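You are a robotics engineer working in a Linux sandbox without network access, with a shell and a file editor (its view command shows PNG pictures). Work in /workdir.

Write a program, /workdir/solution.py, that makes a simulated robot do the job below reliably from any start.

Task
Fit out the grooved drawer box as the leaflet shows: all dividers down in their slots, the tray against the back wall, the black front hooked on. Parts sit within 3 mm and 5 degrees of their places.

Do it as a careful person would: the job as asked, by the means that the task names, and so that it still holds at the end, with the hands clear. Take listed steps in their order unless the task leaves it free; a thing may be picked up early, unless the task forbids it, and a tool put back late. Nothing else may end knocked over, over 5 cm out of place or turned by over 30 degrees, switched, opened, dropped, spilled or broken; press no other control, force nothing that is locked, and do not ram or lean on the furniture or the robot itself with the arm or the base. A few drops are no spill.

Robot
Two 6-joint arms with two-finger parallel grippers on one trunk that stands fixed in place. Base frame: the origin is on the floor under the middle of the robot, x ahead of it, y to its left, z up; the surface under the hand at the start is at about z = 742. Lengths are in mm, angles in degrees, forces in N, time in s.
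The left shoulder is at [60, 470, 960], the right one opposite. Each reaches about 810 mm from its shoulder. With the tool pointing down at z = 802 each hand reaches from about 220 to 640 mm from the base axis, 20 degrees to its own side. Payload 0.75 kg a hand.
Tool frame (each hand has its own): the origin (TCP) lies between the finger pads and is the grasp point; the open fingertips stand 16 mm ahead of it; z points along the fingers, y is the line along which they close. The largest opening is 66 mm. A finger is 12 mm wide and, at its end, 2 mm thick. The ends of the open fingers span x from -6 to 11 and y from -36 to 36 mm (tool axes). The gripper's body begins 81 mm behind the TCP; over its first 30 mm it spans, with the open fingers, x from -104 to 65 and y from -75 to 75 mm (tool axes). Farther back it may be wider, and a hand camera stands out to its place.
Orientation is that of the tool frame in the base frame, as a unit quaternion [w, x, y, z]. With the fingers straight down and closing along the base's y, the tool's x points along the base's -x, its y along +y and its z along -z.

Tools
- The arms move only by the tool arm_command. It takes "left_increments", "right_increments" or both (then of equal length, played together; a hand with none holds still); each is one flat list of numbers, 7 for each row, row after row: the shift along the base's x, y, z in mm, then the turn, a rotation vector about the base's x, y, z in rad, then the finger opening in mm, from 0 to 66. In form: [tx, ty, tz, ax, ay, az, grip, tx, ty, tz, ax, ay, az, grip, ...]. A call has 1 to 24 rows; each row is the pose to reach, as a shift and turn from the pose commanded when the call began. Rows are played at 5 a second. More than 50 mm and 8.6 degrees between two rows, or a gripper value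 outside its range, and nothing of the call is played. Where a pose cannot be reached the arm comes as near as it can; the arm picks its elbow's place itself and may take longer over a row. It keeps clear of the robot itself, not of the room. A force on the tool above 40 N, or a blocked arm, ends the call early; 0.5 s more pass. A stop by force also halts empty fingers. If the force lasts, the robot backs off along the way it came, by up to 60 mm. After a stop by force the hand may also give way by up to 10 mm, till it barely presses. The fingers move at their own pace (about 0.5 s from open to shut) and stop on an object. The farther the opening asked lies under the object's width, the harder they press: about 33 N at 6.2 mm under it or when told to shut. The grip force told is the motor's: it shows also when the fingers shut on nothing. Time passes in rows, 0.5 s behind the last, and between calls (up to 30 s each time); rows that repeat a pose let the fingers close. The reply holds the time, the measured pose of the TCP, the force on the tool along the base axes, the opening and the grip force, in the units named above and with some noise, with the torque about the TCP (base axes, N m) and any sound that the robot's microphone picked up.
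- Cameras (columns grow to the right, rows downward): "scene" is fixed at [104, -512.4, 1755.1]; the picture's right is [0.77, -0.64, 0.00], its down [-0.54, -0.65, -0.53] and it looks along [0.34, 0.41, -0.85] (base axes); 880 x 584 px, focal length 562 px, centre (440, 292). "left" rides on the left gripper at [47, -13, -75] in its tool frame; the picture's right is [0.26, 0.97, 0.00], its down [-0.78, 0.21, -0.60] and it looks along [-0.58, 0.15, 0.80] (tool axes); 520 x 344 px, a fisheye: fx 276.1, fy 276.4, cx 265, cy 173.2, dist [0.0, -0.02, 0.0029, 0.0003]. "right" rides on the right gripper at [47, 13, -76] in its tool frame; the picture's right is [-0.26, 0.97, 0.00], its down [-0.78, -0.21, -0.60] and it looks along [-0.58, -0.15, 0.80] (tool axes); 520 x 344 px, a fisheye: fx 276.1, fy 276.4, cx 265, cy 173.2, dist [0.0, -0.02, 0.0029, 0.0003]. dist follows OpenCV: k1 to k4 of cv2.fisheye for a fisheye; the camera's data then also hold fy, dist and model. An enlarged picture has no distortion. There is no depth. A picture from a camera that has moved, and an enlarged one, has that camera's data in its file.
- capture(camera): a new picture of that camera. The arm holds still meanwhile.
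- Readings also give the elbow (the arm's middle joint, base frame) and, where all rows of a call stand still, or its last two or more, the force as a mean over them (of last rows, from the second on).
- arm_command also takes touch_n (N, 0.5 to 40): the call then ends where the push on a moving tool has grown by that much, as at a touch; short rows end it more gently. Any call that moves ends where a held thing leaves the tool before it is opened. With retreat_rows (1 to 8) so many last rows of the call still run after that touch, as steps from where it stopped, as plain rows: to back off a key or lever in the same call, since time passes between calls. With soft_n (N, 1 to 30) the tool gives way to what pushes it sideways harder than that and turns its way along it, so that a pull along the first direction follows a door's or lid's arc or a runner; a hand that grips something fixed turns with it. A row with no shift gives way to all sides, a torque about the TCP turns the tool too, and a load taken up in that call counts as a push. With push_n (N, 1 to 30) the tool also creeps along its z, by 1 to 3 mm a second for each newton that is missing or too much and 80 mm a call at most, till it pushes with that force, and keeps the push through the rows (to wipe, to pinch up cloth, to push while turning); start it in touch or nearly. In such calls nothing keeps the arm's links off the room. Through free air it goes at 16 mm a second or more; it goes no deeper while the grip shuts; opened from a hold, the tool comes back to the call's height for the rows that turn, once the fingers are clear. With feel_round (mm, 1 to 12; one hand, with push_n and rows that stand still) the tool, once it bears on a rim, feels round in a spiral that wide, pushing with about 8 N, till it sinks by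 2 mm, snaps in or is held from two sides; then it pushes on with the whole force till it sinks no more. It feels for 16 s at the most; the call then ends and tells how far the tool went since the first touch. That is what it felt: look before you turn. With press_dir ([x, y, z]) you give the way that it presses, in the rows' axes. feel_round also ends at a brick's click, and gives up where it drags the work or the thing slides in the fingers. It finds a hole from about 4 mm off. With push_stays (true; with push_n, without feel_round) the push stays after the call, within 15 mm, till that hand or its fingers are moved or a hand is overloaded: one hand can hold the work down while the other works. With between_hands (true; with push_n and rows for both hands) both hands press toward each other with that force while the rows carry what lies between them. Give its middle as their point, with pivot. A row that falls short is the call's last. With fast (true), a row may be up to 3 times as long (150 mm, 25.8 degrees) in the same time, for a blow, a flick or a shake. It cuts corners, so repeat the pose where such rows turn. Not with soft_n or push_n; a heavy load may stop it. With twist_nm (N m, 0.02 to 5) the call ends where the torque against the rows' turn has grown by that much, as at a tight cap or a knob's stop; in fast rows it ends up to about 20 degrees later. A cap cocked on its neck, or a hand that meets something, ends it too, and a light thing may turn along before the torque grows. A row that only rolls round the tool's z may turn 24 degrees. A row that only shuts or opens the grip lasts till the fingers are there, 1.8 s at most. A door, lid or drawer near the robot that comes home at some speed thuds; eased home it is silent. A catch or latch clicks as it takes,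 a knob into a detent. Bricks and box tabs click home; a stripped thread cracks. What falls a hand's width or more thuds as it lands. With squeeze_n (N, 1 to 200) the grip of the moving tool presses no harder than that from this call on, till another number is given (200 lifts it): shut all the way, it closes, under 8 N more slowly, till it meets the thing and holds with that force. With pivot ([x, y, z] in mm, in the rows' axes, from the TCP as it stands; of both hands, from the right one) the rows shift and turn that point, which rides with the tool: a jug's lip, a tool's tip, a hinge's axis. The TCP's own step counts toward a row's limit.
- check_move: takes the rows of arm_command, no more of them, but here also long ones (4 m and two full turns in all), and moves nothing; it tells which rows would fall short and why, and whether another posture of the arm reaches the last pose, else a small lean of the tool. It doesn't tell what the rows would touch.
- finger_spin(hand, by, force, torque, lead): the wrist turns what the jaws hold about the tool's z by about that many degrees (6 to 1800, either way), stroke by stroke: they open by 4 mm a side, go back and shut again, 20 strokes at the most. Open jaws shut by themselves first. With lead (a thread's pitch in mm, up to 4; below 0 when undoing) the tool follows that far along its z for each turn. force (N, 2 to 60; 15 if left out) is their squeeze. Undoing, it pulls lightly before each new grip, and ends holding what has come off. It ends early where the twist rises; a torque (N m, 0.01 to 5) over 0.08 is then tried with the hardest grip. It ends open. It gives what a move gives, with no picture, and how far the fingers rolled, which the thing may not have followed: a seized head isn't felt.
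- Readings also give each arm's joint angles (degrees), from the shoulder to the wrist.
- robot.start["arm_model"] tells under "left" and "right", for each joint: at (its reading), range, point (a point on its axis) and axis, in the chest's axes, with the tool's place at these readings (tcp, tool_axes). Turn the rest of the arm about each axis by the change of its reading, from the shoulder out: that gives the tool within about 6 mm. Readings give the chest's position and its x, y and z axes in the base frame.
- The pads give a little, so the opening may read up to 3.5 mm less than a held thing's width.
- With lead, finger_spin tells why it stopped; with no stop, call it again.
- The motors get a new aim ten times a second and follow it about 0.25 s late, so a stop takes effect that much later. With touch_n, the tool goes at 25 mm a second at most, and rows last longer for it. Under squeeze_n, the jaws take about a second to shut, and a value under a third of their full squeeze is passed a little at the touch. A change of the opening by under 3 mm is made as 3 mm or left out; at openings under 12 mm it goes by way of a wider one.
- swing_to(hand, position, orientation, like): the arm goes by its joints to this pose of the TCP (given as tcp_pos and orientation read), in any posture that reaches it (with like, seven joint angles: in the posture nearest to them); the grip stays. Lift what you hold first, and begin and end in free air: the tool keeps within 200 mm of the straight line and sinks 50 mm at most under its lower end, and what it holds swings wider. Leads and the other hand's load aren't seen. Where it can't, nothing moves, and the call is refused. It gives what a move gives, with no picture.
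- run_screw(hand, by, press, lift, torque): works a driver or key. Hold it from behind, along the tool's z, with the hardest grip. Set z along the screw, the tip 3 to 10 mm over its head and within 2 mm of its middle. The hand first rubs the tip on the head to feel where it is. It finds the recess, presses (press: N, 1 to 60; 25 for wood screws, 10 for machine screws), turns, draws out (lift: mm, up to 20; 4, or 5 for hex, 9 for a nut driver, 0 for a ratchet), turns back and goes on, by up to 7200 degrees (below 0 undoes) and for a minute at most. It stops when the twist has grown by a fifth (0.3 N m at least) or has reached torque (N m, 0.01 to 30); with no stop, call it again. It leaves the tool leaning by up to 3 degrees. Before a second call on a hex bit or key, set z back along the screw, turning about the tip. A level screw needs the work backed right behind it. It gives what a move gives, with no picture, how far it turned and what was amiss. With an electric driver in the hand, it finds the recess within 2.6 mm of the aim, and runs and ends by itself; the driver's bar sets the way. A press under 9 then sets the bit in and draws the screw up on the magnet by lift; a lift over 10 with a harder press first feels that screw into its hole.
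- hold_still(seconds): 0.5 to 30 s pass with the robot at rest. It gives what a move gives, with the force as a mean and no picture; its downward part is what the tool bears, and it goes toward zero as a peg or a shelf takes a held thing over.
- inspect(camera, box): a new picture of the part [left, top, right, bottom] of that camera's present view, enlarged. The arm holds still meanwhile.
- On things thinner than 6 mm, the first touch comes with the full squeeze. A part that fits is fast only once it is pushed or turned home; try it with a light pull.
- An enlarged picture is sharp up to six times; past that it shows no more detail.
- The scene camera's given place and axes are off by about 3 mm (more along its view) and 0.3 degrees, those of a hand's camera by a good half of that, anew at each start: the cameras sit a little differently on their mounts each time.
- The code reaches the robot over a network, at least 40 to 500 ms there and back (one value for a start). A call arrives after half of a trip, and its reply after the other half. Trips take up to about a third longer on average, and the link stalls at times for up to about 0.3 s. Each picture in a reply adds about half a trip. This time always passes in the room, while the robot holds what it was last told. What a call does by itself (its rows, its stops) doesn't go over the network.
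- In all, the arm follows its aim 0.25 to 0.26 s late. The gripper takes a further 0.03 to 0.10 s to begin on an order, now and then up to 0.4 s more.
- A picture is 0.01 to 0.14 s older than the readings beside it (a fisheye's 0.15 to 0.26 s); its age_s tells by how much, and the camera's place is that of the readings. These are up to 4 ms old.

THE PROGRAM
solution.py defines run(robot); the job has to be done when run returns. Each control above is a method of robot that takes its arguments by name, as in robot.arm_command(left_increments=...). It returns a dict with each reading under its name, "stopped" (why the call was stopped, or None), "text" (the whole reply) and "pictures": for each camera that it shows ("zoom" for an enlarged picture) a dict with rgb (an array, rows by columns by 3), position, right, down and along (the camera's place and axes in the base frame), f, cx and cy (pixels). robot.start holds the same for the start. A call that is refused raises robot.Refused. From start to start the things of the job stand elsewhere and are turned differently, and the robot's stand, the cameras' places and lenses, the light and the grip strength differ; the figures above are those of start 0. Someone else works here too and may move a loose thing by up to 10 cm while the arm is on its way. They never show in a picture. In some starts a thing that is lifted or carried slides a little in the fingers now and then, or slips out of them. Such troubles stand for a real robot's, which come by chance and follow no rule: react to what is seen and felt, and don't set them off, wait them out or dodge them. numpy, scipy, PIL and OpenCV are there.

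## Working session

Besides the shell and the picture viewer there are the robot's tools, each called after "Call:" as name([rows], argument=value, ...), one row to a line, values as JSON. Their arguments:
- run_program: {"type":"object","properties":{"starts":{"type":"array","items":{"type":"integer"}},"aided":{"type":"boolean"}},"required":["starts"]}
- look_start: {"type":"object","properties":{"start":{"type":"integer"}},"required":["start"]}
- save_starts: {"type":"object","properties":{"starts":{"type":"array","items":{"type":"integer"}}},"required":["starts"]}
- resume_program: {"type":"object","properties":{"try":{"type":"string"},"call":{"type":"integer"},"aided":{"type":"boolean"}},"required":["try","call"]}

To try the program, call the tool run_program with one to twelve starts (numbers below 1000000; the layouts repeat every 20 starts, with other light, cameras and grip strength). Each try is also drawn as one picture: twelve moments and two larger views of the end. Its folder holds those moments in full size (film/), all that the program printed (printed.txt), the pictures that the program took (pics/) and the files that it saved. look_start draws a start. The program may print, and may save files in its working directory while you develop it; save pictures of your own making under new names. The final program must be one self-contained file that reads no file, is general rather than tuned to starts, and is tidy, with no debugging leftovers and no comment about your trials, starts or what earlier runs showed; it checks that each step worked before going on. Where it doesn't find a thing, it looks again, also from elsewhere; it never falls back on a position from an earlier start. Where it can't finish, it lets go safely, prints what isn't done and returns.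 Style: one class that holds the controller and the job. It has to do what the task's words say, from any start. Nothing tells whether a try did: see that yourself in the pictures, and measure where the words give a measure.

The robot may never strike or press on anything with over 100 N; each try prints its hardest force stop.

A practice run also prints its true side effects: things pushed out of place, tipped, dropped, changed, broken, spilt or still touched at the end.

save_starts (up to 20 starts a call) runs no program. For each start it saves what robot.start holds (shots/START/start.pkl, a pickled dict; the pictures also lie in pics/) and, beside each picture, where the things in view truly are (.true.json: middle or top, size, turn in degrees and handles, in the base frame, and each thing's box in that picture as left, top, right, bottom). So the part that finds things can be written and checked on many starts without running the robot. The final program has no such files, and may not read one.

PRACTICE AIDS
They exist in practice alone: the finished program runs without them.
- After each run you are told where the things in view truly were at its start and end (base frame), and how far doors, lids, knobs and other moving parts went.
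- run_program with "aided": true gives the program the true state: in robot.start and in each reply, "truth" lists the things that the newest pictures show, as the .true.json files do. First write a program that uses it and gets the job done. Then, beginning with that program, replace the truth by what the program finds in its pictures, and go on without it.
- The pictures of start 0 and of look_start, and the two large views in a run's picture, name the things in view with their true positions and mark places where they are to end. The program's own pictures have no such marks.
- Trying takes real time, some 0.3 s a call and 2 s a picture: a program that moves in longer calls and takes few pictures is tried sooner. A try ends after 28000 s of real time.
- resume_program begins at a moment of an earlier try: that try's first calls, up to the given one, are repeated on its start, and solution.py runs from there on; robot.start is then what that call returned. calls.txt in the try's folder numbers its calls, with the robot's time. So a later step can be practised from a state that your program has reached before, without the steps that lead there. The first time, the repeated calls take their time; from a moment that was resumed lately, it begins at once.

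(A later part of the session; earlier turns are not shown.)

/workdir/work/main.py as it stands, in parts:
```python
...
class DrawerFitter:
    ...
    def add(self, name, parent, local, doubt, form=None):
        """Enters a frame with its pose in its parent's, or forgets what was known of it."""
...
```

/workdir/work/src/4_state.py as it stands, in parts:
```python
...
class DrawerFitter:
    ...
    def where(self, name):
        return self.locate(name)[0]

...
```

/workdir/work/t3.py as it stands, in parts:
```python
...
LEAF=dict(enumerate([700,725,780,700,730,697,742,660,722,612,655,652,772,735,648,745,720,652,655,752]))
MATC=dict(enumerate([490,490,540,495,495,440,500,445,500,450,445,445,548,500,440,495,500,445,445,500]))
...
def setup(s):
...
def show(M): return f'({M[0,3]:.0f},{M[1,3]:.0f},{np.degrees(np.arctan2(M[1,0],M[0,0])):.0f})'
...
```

```bash
cd /workdir/work; cat dev.py; cat sol_dev.py; cat sol_drop.py; cat chk.py
```

```text
"""Development harness: builds main.py from src/, logs calls, draws fits."""
import glob, os, pickle, sys, time, json, zlib
import numpy as np, cv2
np.set_printoptions(precision=2,suppress=True,linewidth=220)
def build(dst='/workdir/work/main.py'):
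    open(dst,'w').write(''.join(open(f).read() for f in sorted(glob.glob('/workdir/work/src/*.py'))))
def load(path):
    import importlib.util
    spec=importlib.util.spec_from_file_location('main',path); m=importlib.util.module_from_spec(spec); sys.modules['main']=m; spec.loader.exec_module(m); return m
class Tap:
    """wraps the robot: keeps truth away from the program, records the replies"""
    def __init__(s,robot,n=0):
        s._r=robot; s.Refused=robot.Refused; s.truth=[]; s.n=n; s.f=open('calls.pkl','wb'); s.last={}
        s.start=s._take('start',{'base':n},robot.start)
    def _take(s,name,kw,r):
        r=dict(r); 
        for t in r.get('truth') or []: pass
        if r.get('truth'): s.truth=r['truth']+[t for t in s.truth if t['centre'] not in [x['centre'] for x in r['truth']]][:20]
        if 'clock' in r: s.last=r
        small=dict(r); small['pictures']={k:{**p,'rgb':p['rgb'] if name=='start' else None} for k,p in (r.get('pictures') or {}).items()}
        pickle.dump((name,kw,small),s.f); s.f.flush()
        if r.get('stopped'): log('STOPPED',s.n,name,r['stopped'])
        return r
    def __getattr__(s,name):
        def call(**kw):
            s.n+=1
            try: r=getattr(s._r,name)(**kw)
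            except s.Refused as e:
                pickle.dump((name,kw,str(e)),s.f); log('REFUSED',s.n,name,e); raise
            return s._take(name,kw,r)
        return call
LOG=None
def log(*a):
    global LOG
    if LOG is None: LOG=open('log.txt','w')
    print(*a,file=LOG,flush=True)
def overlay(m,view,edges,worth=None):
    im=np.ascontiguousarray(np.clip((view.rgb/255.)**.75*255,0,255).astype(np.uint8))
    for k,(a,b) in enumerate(zip(m.pixels(view,edges[:,:3]-.35*edges[:,3:6]),m.pixels(view,edges[:,:3]+.35*edges[:,3:6]))):
        col=(0,255,255) if worth is None or worth[k]>.4 else (255,0,255)
        cv2.line(im,tuple(np.rint(a*16).astype(int)),tuple(np.rint(b*16).astype(int)),col,1,cv2.LINE_AA,4)
    return im
def instrument(m,save=True):
    F=m.DrawerFitter; os.makedirs('fits',exist_ok=True)
    def wrap(name,after=None,before=None):
        if not hasattr(F,name): return
        old=getattr(F,name)
        def new(self,*a,**k):
            if before: before(self,*a,**k)
            t=time.process_time(); r=old(self,*a,**k)
            if after: after(self,r,time.process_time()-t,*a,**k)
            return r
        setattr(F,name,new)
    def photo(self,r,t,camera,points):
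        if r: r.n=self.robot.n; r.drawn=[]
    wrap('photograph',photo)
    def match(self,r,t,views,name,suspect=None,doubt=None):
        if not views: return
        tag=' '.join(f'#{v.n}{v.camera[0]}' for v in (r.views if r else views))
        if r is None: log(f'    {tag} {name}: hidden'); return
        M=self.where(name); R=M[:3,:3]
        log(f'    {tag} {name}{"" if doubt is None else " wide" if suspect==name else " arm"}: {r.score:.2f} n{r.count} d{(r.twist[:3]@R).round(1)}{np.degrees(r.twist[3:]@R).round(1)}')
        if save:
            mv=m.motion(r.twist,M[:3,3])
            for view,e in self.sights(r.views,name,mv):
                e=m.carry_edges(mv,e); w=m.edge_offsets(view,e,1.0)[1]
                pickle.dump((view.n,name,m.pixels(view,e[:,:3]-.35*e[:,3:6]).astype(np.float32),m.pixels(view,e[:,:3]+.35*e[:,3:6]).astype(np.float32),w.astype(np.float16),r.score,view.pose,mv@M),open('fits/all.pkl','ab'))
    def snap(self,views,names):
        views=list(filter(None,views))
        if save:
            fr={k:{**vars(v),'shape':None} for k,v in self.frames.items()}
            pickle.dump(dict(frames=fr,cov=self.cov.astype(np.float64),arms=self.arms,done=list(self.done),fixtures=self.fixtures,mat=self.nearest,fallen=self.fallen,views=[(v.n,v.camera,v.f,v.centre) for v in views],names=names),open(f'fits/s{views[0].n if views else 0}.pkl','wb'))
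    wrap('study',before=snap)
    wrap('match',match)
    def brief(a): return ' '.join(x if isinstance(x,str) else str(x[:3,3].round(0)) if getattr(x,'shape',0)==(4,4) else f'{len(x)} to {x[-1][:2,3].round(0)} {np.degrees(np.arctan2(x[-1][1,0],x[-1][0,0])):.0f}' if isinstance(x,list) and x and getattr(x[0],'shape',0)==(4,4) else str(x)[:40] for x in a)
    for name in ('travel','watch','find','pick','insert','drag','anchor','place','seek','hand_over','calibrate','review','hover','pass_level'):
        wrap(name,before=lambda self,*a,_n=name,**k:log(f'[{self.robot.n} t{self.robot.last.get("clock",0):.0f}] {_n}',brief(a)),
             after=(lambda self,r,t,*a,_n=name,**k:log(f'   {_n} ->',r if isinstance(r,(bool,str,np.bool_,type(None))) else '',f'{t:.1f}s')) if name in ('pick','insert','drag','hand_over') else None)
    def sk(self,r,t,name):
        M=self.where(name); c=(M@m.shift(z=m.PARTS[name].shape.height/2))[:3,3]
        T=min(self.robot.truth or [dict(centre=[0,0,0])],key=lambda x:np.linalg.norm(x['centre']-c))
        log('   seek ->',self.frames[name].parent,self.fallen,c.round(0),f'tilt {np.degrees(np.arccos(M[2,2])):.0f} truth',T.get('name'),T['centre'],T.get('tilt'),f'{t:.1f}s')
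    wrap('seek',sk)
    wrap('any_grip',lambda self,r,t,name:log(f'   any_grip {r.hand} cost {r.cost:.1f} tip',(r.grip@m.FINGERTIP)[:3,3].round(0),'z',r.grip[:3,2].round(2),'w',r.hold.thickness,f'{t:.1f}s'))
    wrap('meeting',lambda self,r,t,name,g:log('   meeting at',r[0][:3,3].round(0),'tip',(r[2]@m.FINGERTIP)[:3,3].round(0),'z',r[2][:3,2].round(2),'w',r[1].thickness,'tools',(r[0]@m.inverse(self.frames[name].local))[:3,2].round(2),(r[0]@r[2])[:3,2].round(2),f'{t:.1f}s'))
    wrap('weigh_side',lambda self,r,t,views,name:log(f'      side {name} {self.frames[name].side:.1f}'))
    def rt(self,r,t,hand,goal):
        if r[0]>5:
            T=np.array([self.frames[hand+' base'].local@m.forward(hand,q+self.frames[hand+' joints'].local) for q in r[1]]); g=self.clearance(hand,T,self.obstacles(hand))
            log(f'      route lack {r[0]:.0f} rows {len(r[1])} gaps {g[0]:.0f} {g.min():.0f}@{g.argmin()} {g[-1]:.0f}')
    wrap('route',rt)
    def settle(self,r,t,hand,goal,*a,**k):
        d=m.difference(self.where(hand),goal); log(f'    [{self.robot.n}] settle {r} {d[:3].round(1)} {np.degrees(d[3:]).round(2)} F{self.robot.last[hand+"_ft_force"]}')
    wrap('settle',settle)
    wrap('jaws',lambda self,r,t,hand,o:o<10 and log(f'    [{self.robot.n}] jaws {hand} {r} {self.robot.last[hand+"_grip_force"]}N'))
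    def offs(self,r,t,name,hand,*a,**k):
        P=m.PARTS[name]; D=m.inverse(self.where(P.host)@P.seat)@self.where(name); r=self.ends(name)
        g=(m.inverse(self.where(name))@self.where(hand)@m.FINGERTIP)
        log(f'    [{self.robot.n}] ends {name} {r[0].round(1)} {r[1].round(1)} roll {np.degrees(D[2,1]):.1f} grip {g[:3,3].round(1)} p{np.degrees(np.arcsin(g[0,2])):.1f} r{np.degrees(g[1,2]):.1f} y{np.degrees(g[1,0]):.1f} F{self.robot.last[hand+"_ft_force"]}')
    wrap('observe',offs)
    def fol(self,r,t,paths,learn=True,pause=True):
        if not pause:
            h=list(paths)[0]; e=self.ends(self.held(h)); log(f'      [{self.robot.n}] run-up {e[0].round(1)} {e[1].round(1)}')
    wrap('follow',fol)
    def pre(self,name,hand,touched=False):
        if touched: e=self.ends(name); log(f'      [{self.robot.n}] read {e[0].round(1)} {e[1].round(1)}')
    wrap('observe',before=pre)
def state(m,f):
    for n in f.things():
        M=f.where(n); log(f'  {n}: {M[:3,3].round(1)} yaw {np.degrees(np.arctan2(M[1,0],M[0,0])):.1f} tilt {np.degrees(np.arccos(min(1,M[2,2]))):.1f} in {f.frames[n].parent} side {f.frames[n].side:.0f}')
    for h in m.HANDS: log(' ',h,'offsets',np.degrees(f.frames[h+' joints'].local),'sag',np.degrees(f.arms[h].sag),'fric',np.degrees(f.arms[h].friction))
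    log('  mat',f.nearest,'leaflet',(-f.fixtures[-2][:,3]@f.fixtures[-2][:,:3]-100*f.fixtures[-2][0,:3]).round(0),f.fixtures[-2][:,4])
def start(robot,path='/workdir/work/main.py'):
    import shutil; shutil.copy(path,'main.py')
    m=load('main.py'); instrument(m); f=m.DrawerFitter(Tap(robot)); return m,f
def restore(m,run,n):
    """a fitter in the state of snapshot n of a run, with that look's views"""
    import tape; from PIL import Image; from types import SimpleNamespace as R
    run=tape.rundir(run); calls,F=tape.files(run); S=pickle.load(open(f'{run}/fits/s{n}.pkl','rb'))
    first=calls[0][2] if calls[0][2].get('pictures') else pickle.load(open(run+'/first.pkl','rb'))
    f=m.DrawerFitter(R(start=first)); f.first=first
    f.cov=S['cov']; f.done=S['done']; f.fixtures=S['fixtures']; f.nearest=S["mat"]
    for h in m.HANDS: vars(f.arms[h]).update(vars(S['arms'][h]))
    shapes={'box':m.BOX,**m.HOLDERS,**{k:v.shape for k,v in m.PARTS.items()}}
    f.frames={k:R(**{**v,'shape':shapes.get(k)}) for k,v in S['frames'].items()}
    for k,p in m.PARTS.items():
        if not hasattr(f.frames[k],'origin'): f.frames[k].origin=(p.holder,p.stored if p.holder else m.NOT_FOUND)
    f.fallen=S.get('fallen',False)
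    views=[]; base=calls[0][1].get('base',0)
    for k,cam,foc,c in S['views']:
        v=m.make_view(cam,{**calls[k-base][2]['pictures']['zoom'],'rgb':np.array(Image.open(F[k-base]).convert('RGB'))},f.where(cam)); v.n=k; views.append(v)
    return f,views,S['names']
def resume(robot,run,n,call,path='/workdir/work/main.py'):
    import shutil; shutil.copy(path,'main.py')
    m=load('main.py'); instrument(m); f,views,names=restore(m,run,n); f.robot=Tap(robot,call); pickle.dump(f.first,open('first.pkl','wb'))
    f.study(views,names); return m,f
if __name__=='__main__': build()
import sys; sys.path.insert(0,'/workdir/work')
import dev, numpy as np
def run(robot):
    m,f=dev.start(robot)
    try: f.work()
    finally: dev.state(m,f)
import sys; sys.path.insert(0,'/workdir/work')
import dev, drops, numpy as np, pickle
L1,L2,C1,C2,S1,S2,T,D1,D2,F='long divider 1','long divider 2','cross divider 1','cross divider 2','short divider 1','short divider 2','tray','tray divider 1','tray divider 2','front'
CASES={86:{L2:(2,.9),C1:(2,.15),T:(2,.8)},
       93:{S2:(2,1.),D1:(2,.95)},
       90:{S1:(2,.6),C2:(3,.3),F:(2,.9)},
       84:{L1:(2,.5),S1:(2,.3),D2:(2,.5)}}
def run(robot):
    m,f=dev.start(robot)
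    drops.arm(m,f,CASES.get(drops.number(),{}))
    try: f.work()
    finally: dev.state(m,f)
"""python3 chk.py RUN...: worst true error of the parts against their seats (aided runs) and a digest of the log"""
import sys,tape,re,numpy as np
from main import *
TN={'long':'long divider','cross':'cross divider','short':'short divider','tray':'top tray','tray d':'tray divider','front':'hook-on drawer front'}
for tag in sys.argv[1:]:
    run=tape.rundir(tag); calls=tape.pickles(run+'/calls.pkl'); last={}
    for name,kw,r in calls[-40:]:
        if isinstance(r,dict):
            now={}
            for t in r.get('truth') or []: now.setdefault(t['name'],[]).append(t)
                if len(v)>=len(last.get(k,[])): last[k]=v
    out=[]
    if 'grooved drawer box' in last:
        b=last['grooved drawer box'][0]; B=shift(*b['centre'][:2],742)@turn(2,b['yaw']*DEG)
        for n,p in PARTS.items():
            k=TN['tray d' if n.startswith('tray d') else n.split()[0]]
            c=corners(p.shape.solids); c=carry(B@seat_in_box(n),(c.min(0)+c.max(0))[None]/2)[0]
            e=min([np.array(t['centre'])-c for t in last.get(k,[])],key=np.linalg.norm,default=None)
            out.append('?' if e is None else f'{np.linalg.norm(e):.1f}')
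    L=open(run+'/log.txt').read()
    pl=[int(x) for x in re.findall(r'^\[(\d+) t\d+\] place',L,re.M)]+[len(calls)]
    print(tag,'err',' '.join(out),'| calls',np.diff(pl),'drags',L.count('] drag'),'finds',L.count('] find'),'pickfail',L.count('pick -> None'),'stops',L.count('STOPPED'),'recover',L.count('] recover'),'lack',re.findall(r'lack (\d+)',L))
```

```bash
cd /workdir/work; python3 chk.py 026_start144 026_start156 026_start141 026_start142 026_start143 026_start145; grep -n "place front" ../runs/026_start142/log.txt; awk '/place front/{p=1} p' ../runs/026_start142/log.txt | grep -v "^    #" | head -90
```

```text
026_start144 err 0.7 1.3 1.3 1.4 1.0 1.5 2.2 2.7 2.4 0.9 | calls [102  63  70  64  62  84 106  46  61  87] drags 2 finds 2 pickfail 0 stops 0 recover 0 lack ['25', '43', '7', '21']
026_start156 err 0.6 1.0 0.6 0.7 0.5 0.7 2.3 2.7 3.3 0.8 | calls [105  72  67  61  54  51  98  40  54  88] drags 2 finds 2 pickfail 1 stops 0 recover 0 lack ['21', '43', '21']
026_start141 err 0.6 1.0 0.5 0.4 0.6 0.9 0.4 0.8 0.2 0.6 | calls [107  64  62  60  65  57 102  69  47  87] drags 2 finds 2 pickfail 0 stops 0 recover 0 lack ['20', '42', '16']
026_start142 err 1.7 1.2 1.1 0.3 1.3 0.8 1.0 0.9 0.4 1.3 | calls [151  63  80  72  62  60 129  44  52 105] drags 3 finds 2 pickfail 3 stops 1 recover 0 lack ['15', '18', '17']
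026_start143 err 0.4 0.4 0.9 0.7 0.9 0.7 1.4 1.7 1.7 0.6 | calls [ 99  94  67  72  79  78 102 107  82  84] drags 2 finds 2 pickfail 0 stops 0 recover 0 lack ['12', '21', '8', '22']
026_start145 err 0.0 1.0 1.7 1.1 0.4 0.3 1.0 1.5 1.4 2.3 | calls [130  70  74  63  62  62 104  52  42  73] drags 3 finds 2 pickfail 0 stops 0 recover 0 lack ['10', '37', '14']
845:[756 t1309] place front
[756 t1309] place front
[756 t1309] pick front
[757 t1311] travel right [ 473. -333.  952.] True
      side front 17.1
   pick -> None 0.6s
[762 t1320] pick front
[762 t1320] travel right [ 473. -333.  952.] True
      side front 38.4
    [770] settle True [1.  0.9 2.5] [-0.02 -0.16  0.2 ] F[3.4, 1.4, -1.2]
    [771] settle True [-1.1  0.3  2.3] [0.17 0.15 0.02] F[-4.6, -1.8, -3.7]
    [772] jaws right 18.6 27.6N
STOPPED 773 arm_command stopped in row 7 (right hand): the held thing left the tool; the commanded pose is now the measured one
[775 t1337] anchor right
[777 t1341] seek front
[777 t1341] travel left [ 452.  -36. 1138.]
[780 t1352] travel right [ 384. -445. 1223.]
      side front 31.6
   seek -> front holder False [ 459. -335.  806.] tilt 0 truth hook-on drawer front [464.0, -337.0, 805.0] 0 5.1s
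[786 t1363] pick front
[786 t1363] travel right [ 459. -336.  952.] True
    [795] settle True [-0.7  0.   1.6] [-0.08 -0.04 -0.01] F[-2.9, -2.4, -3.0]
    [798] settle False [-0.4 -0.1  1.5] [-0.02 -0.07  0.06] F[2.6, 1.7, -0.5]
    [799] jaws right 18.6 27.9N
   pick -> right 0.8s
[800 t1392] insert front right
[800 t1392] travel right [ 252. -128.  904.]
      route lack 17 rows 31 gaps 50 13@30 13
[802 t1400] watch left front False
[802 t1400] travel left [404. -21. 947.]
    [810] ends front [  1.2 -13.   42.3] [  1.1 -12.3  43.5] roll -1.6 grip [ 0.3 -0.6 98.2] p-0.5 r1.3 y0.0 F[0.3, -0.7, -5.8]
[810 t1412] hover front right (0, 0.0)
    [815] ends front [ 1.7 -1.9 26.4] [ 1.7 -1.4 27. ] roll -0.4 grip [ 0.2 -0.5 98.4] p-0.4 r1.4 y-0.0 F[-1.2, -1.9, -6.3]
[815 t1416] hover front right (0.0, 0.0)
[815 t1416] pass_level front right 19 (0.0, 0.0)
      [816] run-up [-0.4 -1.4 21.1] [-0.4 -1.  21.6]
      [817] run-up [ 0.1 -1.3 21.1] [ 0.1 -1.4 21.5]
      [818] run-up [-0.   0.  22.1] [-0.   0.4 22.3]
      [819] read [ 0.4  0.3 10.3] [ 0.4  0.4 10.4]
    [823] ends front [ 0.3 -1.   9.6] [ 0.3 -0.7 10.2] roll -0.5 grip [ 0.3 -0.3 98.7] p-0.6 r1.9 y-0.1 F[0.6, 2.0, -4.5]
      [824] read [-0.6 -1.2 -1. ] [-0.6 -0.6 -0.7]
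    [828] ends front [-0.4 -1.6 -1.1] [-0.4 -1.  -0.1] roll -0.4 grip [ 0.3 -0.  98.7] p-1.0 r2.1 y-0.1 F[1.3, 3.1, -2.2]
      [830] read [-0.4 -1.6 -1.1] [-0.4 -1.  -0.1]
    [834] ends front [-0.3 -1.8 -1. ] [-0.4 -1.1 -0.2] roll -0.4 grip [ -0.7   2.3 174.3] p-1.6 r3.0 y0.1 F[2.9, 4.4, 1.2]
   insert -> None 5.4s
[834 t1436] review 
[834 t1436] watch left tray False
[834 t1436] travel left [425.  94. 995.]
    [843] ends tray [-0.3 -0.9  0. ] [-0.3 -1.1 -0.1] roll -0.0 grip [  -0.3 -284.2  124.6] p-1.2 r2.6 y0.4 F[0.4, 2.5, -0.6]
[843 t1454] watch left front False
[843 t1454] travel left [ 45. -12. 970.]
    [853] ends front [-0.2 -1.5 -0.9] [-0.2 -0.5 -1.4] roll -0.8 grip [ -1.1   0.9 173.7] p-1.0 r3.4 y-0.1 F[0.8, 0.6, 0.7]
[853 t1480] travel left [ 262.  564. 1020.]
[857 t1498] travel right [  79. -692. 1020.]
  box: [ 446.  -136.1  742.1] yaw -2.6 tilt 0.1 in None side 29
  tray: [ 549.9 -140.4  792.2] yaw -92.7 tilt 0.0 in box side 0
  divider rack: [546.3 314.5 739.9] yaw -15.0 tilt 0.1 in None side 0
  front holder: [ 473.3 -333.5  740. ] yaw 6.1 tilt 0.0 in None side 0
  small holder: [ 431.8 -458.2  740. ] yaw 22.4 tilt 0.1 in None side 0
  long divider 1: [ 444.4 -173.4  750. ] yaw -2.6 tilt 0.0 in box side 0
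  long divider 2: [447.7 -99.  749.8] yaw -2.6 tilt 0.2 in box side 0
  cross divider 1: [ 542.4 -140.5  750.2] yaw 87.4 tilt 0.2 in box side -0
  cross divider 2: [ 478.2 -137.7  750. ] yaw 87.4 tilt 0.5 in box side -0
  short divider 1: [ 412.4 -175.8  750.1] yaw -92.9 tilt 0.2 in box side 25
  short divider 2: [352.3 -92.5 750. ] yaw 87.6 tilt 0.3 in box side 27
  tray divider 1: [ 551.4 -105.1  796.3] yaw -2.7 tilt 0.2 in tray side 0
  tray divider 2: [ 548.8 -175.1  796.3] yaw -2.7 tilt 0.1 in tray side 0
  front: [ 262.8 -127.5  743.2] yaw -92.2 tilt 0.7 in box side 32
  left offsets [-0.15  0.14 -0.07  1.18  1.89  1.31] sag [ 0.12  1.08  0.72  0.04 -0.2   0.04] fric [0.14 0.92 0.42 0.29 0.25 0.23]
  right offsets [-0.74 -0.26  0.17  3.45  1.9  -1.44] sag [ 0.06  1.31  0.62  0.04 -0.06  0.07] fric [0.17 0.89 0.41 0.47 0.28 0.43]
  mat 422.7817394578485 leaflet [742. -78. 805.] [100. 300.  65.]
```

View /workdir/runs/026_start144/film.png

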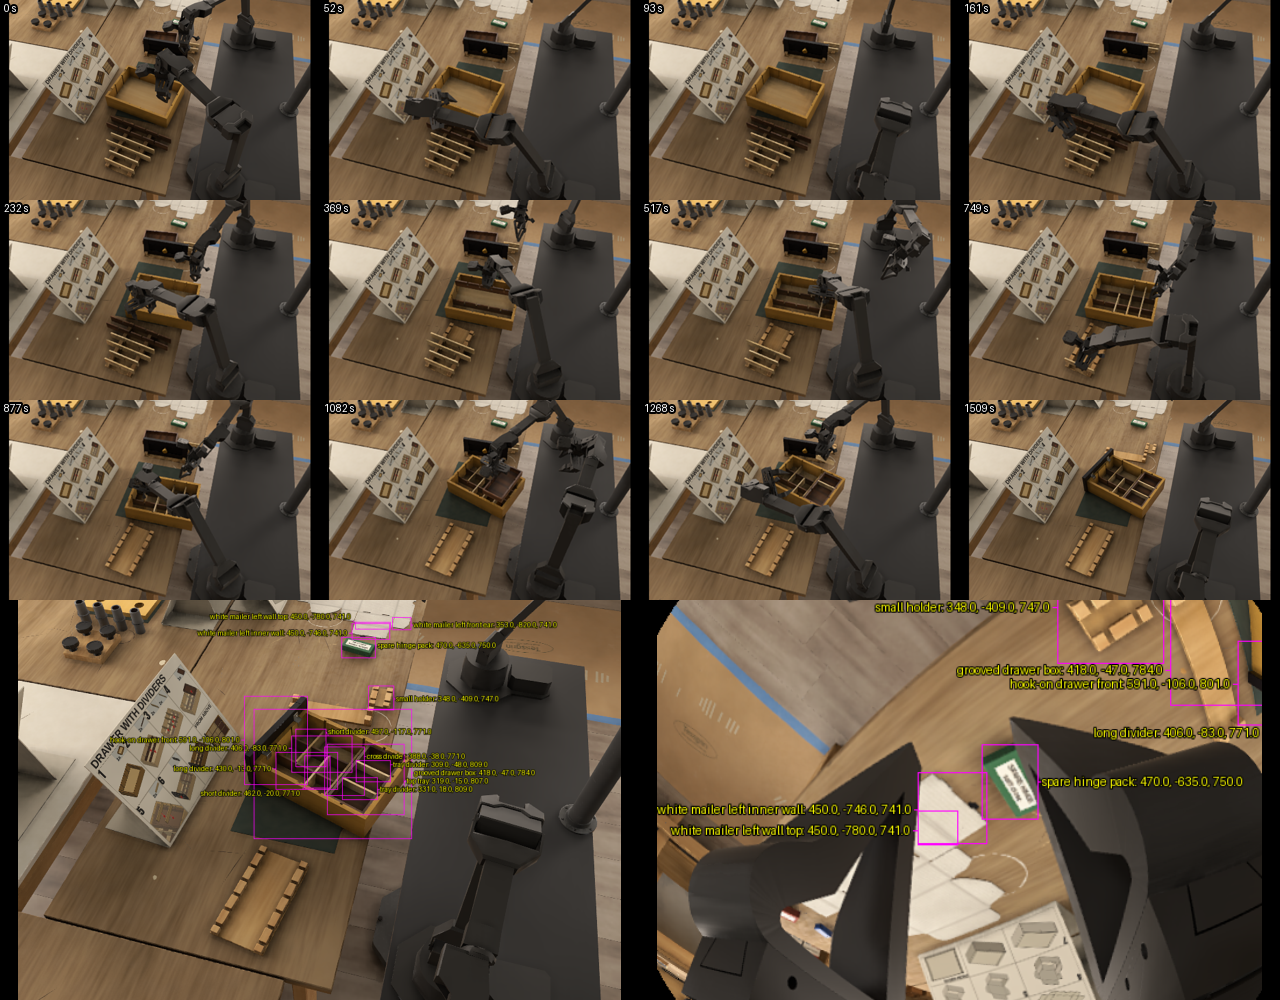

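```bash
cd /workdir/runs; grep -l "left the tool" */log.txt | while read f; do echo "$f: $(grep -h -A0 'left the tool' $f | cut -c1-60 | tr '\n' ';')"; done; ls | wc -l; ls | tr '\n' ' '
```

```text
018_start42/log.txt: STOPPED 385 arm_command stopped in row 5 (left hand): the he;
021_start95/log.txt: STOPPED 92 arm_command stopped in row 11 (left hand): the he;
021_start96/log.txt: STOPPED 410 arm_command stopped in row 10 (left hand): the h;
023_start107/log.txt: STOPPED 282 arm_command stopped in row 9 (left hand): the he;--;STOPPED 312 arm_command stopped in row 5 (left hand): the he;
023_start108/log.txt: STOPPED 335 arm_command stopped in row 5 (left hand): the he;
025_start136/log.txt: STOPPED 91 arm_command stopped in row 6 (left hand): the hel;--;STOPPED 122 arm_command stopped in row 10 (left hand): the h;
026_start142/log.txt: STOPPED 773 arm_command stopped in row 7 (right hand): the h;
73
002_start2 003_start2 004_start2 005_start3 006_start16 006_start3 007_start3 008_start16 008_start3 009_start3 010_start3 011_start23 011_start35 012_start20 012_start23 013_start20 013_start23 014_start23 015_start23 016_start20 016_start23 017_start20 017_start23 018_start42 018_start49 018_start51 018_start52 019_start49 019_start52 019_start61 019_start65 019_start77 019_start78 020_start42 020_start52 020_start61 020_start65 020_start77 020_start78 021_start84 021_start86 021_start87 021_start88 021_start90 021_start93 021_start94 021_start95 021_start96 021_start99 022_start84 022_start86 022_start90 022_start93 023_start104 023_start107 023_start108 023_start109 023_start114 023_start86 024_start110 024_start115 025_start104 025_start116 025_start119 025_start124 025_start136 025_start139 026_start141 026_start142 026_start143 026_start144 026_start145 026_start156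 
```

```bash
cd /workdir/work; cat > unused.py <<'E'
import ast,re,sys
src=open('main.py').read(); t=ast.parse(src)
names=set()
for n in ast.walk(t):
    if isinstance(n,(ast.FunctionDef,ast.ClassDef)): names.add(n.name)
for n in t.body:
    if isinstance(n,ast.Assign):
        for x in ast.walk(n.targets[0]):
            if isinstance(x,ast.Name): names.add(x.id)
    if isinstance(n,(ast.Import,ast.ImportFrom)):
        for a in n.names: names.add(a.asname or a.name)
loads={}
for n in ast.walk(t):
    if isinstance(n,ast.Name) and isinstance(n.ctx,ast.Load): loads[n.id]=loads.get(n.id,0)+1
    if isinstance(n,ast.Attribute) and isinstance(n.ctx,ast.Load): loads[n.attr]=loads.get(n.attr,0)+1
print('unused',[n for n in names if n not in loads])
for f in ast.walk(t):
    if isinstance(f,ast.FunctionDef):
        st={x.id for x in ast.walk(f) if isinstance(x,ast.Name) and isinstance(x.ctx,ast.Store)}|{a.arg for a in f.args.args}
        ld={x.id for x in ast.walk(f) if isinstance(x,ast.Name) and isinstance(x.ctx,ast.Load)}
        u=st-ld-{'_','self'}
        if u: print(f.name,u)
for i,l in enumerate(src.split('\n'),1):
    if len(l)>110: print(i,len(l))
E
python3 unused.py | tr '\n' ';'; cat drops.py
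```

```text
unused ['__init__', 'run'];390 116;395 112;438 114;622 117;847 113;919 112;998 123;1020 112;1288 111;1512 114;1524 117;1540 111;1564 111;1565 112;1645 113;1656 114;1739 112;1840 119;"""dev only: lets a part fall at a chosen moment"""
import os,re,dev,numpy as np
def arm(m,f,plan):
    """plan: {part: (phase, share)}; phase 1 lift, 2 carry, 3 coming down to the rim"""
    old=f.follow; count={}
    def follow(paths,learn=True,pause=True):
        hand=list(paths)[0]; name=f.held(hand)
        if name in plan:
            count[name]=count.get(name,0)+1; phase,share=plan[name]
            if count[name]==phase:
                del plan[name]; path=list(paths[hand]); k=max(1,int(len(path)*share)); a=f.arms[hand]
                old({hand:path[:k]},False,False); a.grip=m.PARTS[name].shape.holds.thickness+8
                dev.log(f'[{f.robot.n} t0] DROP',name,f.where(name)[:3,3].round(0))
                old({hand:(path[k:]+[path[-1]])[:1]},False,False); a.onward=None; f.jaws(hand,0)
        return old(paths,learn,pause)
    f.follow=follow
def number(): return int(re.search(r'start(\d+)',os.getcwd())[1])
```

```bash
cd /workdir/work; cat t3.py; cat moved.py; ls ../shots | tr '\n' ' '
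```

```text
# offline planning test from the true layouts
import pickle,json,sys,time
from main import *
np.set_printoptions(precision=2,suppress=True,linewidth=200)
LEAF=dict(enumerate([700,725,780,700,730,697,742,660,722,612,655,652,772,735,648,745,720,652,655,752]))
MATC=dict(enumerate([490,490,540,495,495,440,500,445,500,450,445,445,548,500,440,495,500,445,445,500]))
class R: pass
def setup(s):
    r=R(); r.start=pickle.load(open(f'../shots/{s}/start.pkl','rb')); f=DrawerFitter(r)
    t={}
    for c in ('scene','left','right'):
        for x in json.load(open(f'../shots/{s}/pics/000_{c}.true.json'))['things']:
            if x['centre'] not in [y['centre'] for y in t.get(x['name'],[])]: t.setdefault(x['name'],[]).append(x)
    f.enter=lambda n,M:f.add(n,None,M,STANDING)
    P=lambda x,z,a=0:shift(*x['centre'][:2],z)@turn(2,(x['yaw']+a)*DEG)
    f.enter('box',P(t['grooved drawer box'][0],742)); f.enter('tray',P(t['top tray'][0],740,90)); f.enter('front holder',P(t['hook-on drawer front'][0],740,-90))
    l=min(t['long divider'],key=lambda x:x['centre'][1]); f.enter('divider rack',P(l,740)@shift(0,105))
    l=max(t['tray divider'],key=lambda x:x['centre'][1]); f.enter('small holder',P(l,740)@shift(0,-22))
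    f.nearest=f.where('box')[0,3]-MAT_ROOM
    f.fixtures=np.concatenate([f.fixtures,blocks(cuboids([[0,200,-250,250,0,130],[45,200,-250,250,130,270]]),shift(LEAF[s]-3,-50,740))])
    return f
def show(M): return f'({M[0,3]:.0f},{M[1,3]:.0f},{np.degrees(np.arctan2(M[1,0],M[0,0])):.0f})'
if __name__=='__main__':
  for s in map(int,sys.argv[1:]):
    f=setup(s); out=[show(f.where('box'))]; t0=time.time()
    try:
      for k,name in enumerate(PARTS):
        for i in range(6):
            ok=f.choose(name) is not None; path=f.box_route(list(PARTS)[k:],not ok)
            if not path or ok and i>2: break
            n,p=f.drag_grips(path); f.add('box',None,path[n-1],STANDING); out.append(f'>{len(p)}h{show(path[n-1])}r{f.floor_room(np.array(path[:n]*20),ring((-172,172),(-122,122))).min():.0f}')
        o=f.choose(name)
        if o is None: raise RuntimeError('NO '+name)
        tip=(o.grip@FINGERTIP)[:3,3]
        out.append(f'{name[0]}{o.hand[0].upper()}{tip[0]:.0f}/{np.degrees(np.arcsin(o.grip[0,2])):.0f}:{o.cost:.1f}')
        f.add(name,PARTS[name].host,PARTS[name].seat,PLAY); f.done.append(name)
    except RuntimeError as e: out.append(str(e))
    print(s,' '.join(out),f'{time.time()-t0:.0f}s',flush=True)
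"""python3 moved.py RUN...: when standing things truly changed place"""
import sys,tape,numpy as np,re
for tag in sys.argv[1:]:
    run=tape.rundir(tag); calls=tape.pickles(run+'/calls.pkl'); last={}; base=calls[0][1].get('base',0)
    marks=[(int(a),b) for a,b in re.findall(r'^\[(\d+) t\d+\] (insert .*|pick .*|drag .*)$',open(run+'/log.txt').read(),re.M)]
    for n,(name,kw,r) in enumerate(calls):
        if not isinstance(r,dict): continue
        for t in r.get('truth') or []:
            k=t['name']
            if 'divider' in k and 'holder' not in k or 'mailer' in k: continue
            p=np.array(t['centre']); 
            if k in last and np.abs(p-last[k][0]).max()>4 and last[k][0][2]<806 and abs(p[2]-last[k][0][2])<3:
                print(tag,k,last[k][0],last[k][2],'->',p,t['yaw'],'calls',last[k][1],n+base,[m for m in marks if m[0]<n+base][-1:])
            last[k]=p,n+base,t['yaw']
0 1 10 11 12 13 14 15 16 17 18 19 2 3 4 5 6 7 8 9 
```

```bash
cd /workdir/work; cat > lay.py <<'E'
from t3 import *
for s in range(20):
    f=setup(s)
    print(s,*[f'{n[:5]} {show(f.where(n)):>16}' for n in ('box','divider rack','tray','front holder','small holder')],LEAF[s],MATC[s])
E
python3 lay.py; python3 moved.py $(cd ../runs; ls -d 021* 023* 025* 026*) | grep -v "drawer box" | cut -c1-170
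```

```text
0 box    (495,-35,-90) divid     (515,341,-1) tray    (563,-414,-2) front   (510,-291,172) small    (355,-431,-7) 700 490
1 box      (489,36,65) divid    (500,395,-10) tray    (581,-396,10) front  (444,-248,-178) small   (388,-350,-13) 725 490
2 box    (559,-80,-76) divid    (554,312,-15) tray   (640,-491,-22) front  (479,-335,-174) small    (437,-460,22) 780 540
3 box    (491,-2,-173) divid      (477,340,9) tray    (558,-384,-3) front  (457,-274,-180) small    (352,-428,-6) 700 495
4 box     (506,45,170) divid     (493,353,-9) tray     (554,-450,6) front  (485,-306,-179) small     (348,-410,1) 730 495
5 box   (437,-45,-177) divid      (510,313,2) tray    (529,-500,14) front   (548,-338,174) small   (325,-441,-31) 697 440
6 box    (495,-35,-90) divid     (546,330,-2) tray     (567,-452,6) front   (498,-303,178) small    (356,-416,18) 742 500
7 box  (446,-140,-177) divid      (466,319,1) tray    (567,-466,-8) front   (492,-345,179) small   (330,-490,-18) 660 445
8 box     (496,-34,63) divid    (480,359,-11) tray    (647,-432,-8) front  (593,-294,-180) small    (389,-374,24) 722 500
9 box    (445,-35,-90) divid     (519,339,-6) tray   (538,-448,-23) front   (432,-273,178) small     (324,-384,3) 612 450
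10 box       (446,59,5) divid      (411,358,5) tray     (557,-409,3) front   (408,-283,177) small   (370,-408,-20) 655 445
11 box   (476,-121,-86) divid     (422,257,14) tray   (540,-530,-18) front  (442,-386,-178) small    (312,-557,36) 652 445
12 box      (550,35,60) divid      (563,424,5) tray    (593,-394,-1) front  (489,-236,-178) small     (406,-380,3) 772 548
13 box    (507,81,-168) divid     (583,419,-7) tray  (573,-392,-167) front   (507,-233,175) small    (368,-347,14) 735 500
14 box      (447,-89,3) divid     (434,318,-7) tray    (562,-474,-1) front  (405,-334,-174) small   (320,-480,-23) 648 440
15 box  (517,-114,-175) divid     (584,267,-4) tray    (635,-517,-4) front   (484,-386,177) small   (421,-545,-29) 745 495
16 box     (495,11,170) divid     (510,365,-7) tray    (625,-431,-5) front   (429,-294,178) small    (421,-435,33) 720 500
17 box    (459,-69,-55) divid     (504,300,-7) tray     (529,-480,3) front  (437,-357,-180) small   (318,-463,-16) 652 445
18 box    (448,-3,-173) divid     (458,322,-3) tray     (510,-485,4) front  (495,-341,-173) small   (314,-456,-21) 655 445
19 box     (502,31,177) divid      (456,363,8) tray    (570,-455,-7) front   (494,-305,179) small    (374,-432,-9) 752 500
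026_start142 top tray [ 640. -491.  755.] -112.0 -> [ 678. -456.  755.] -111.0 calls 576 577 [(569, 'pick tray')]
```

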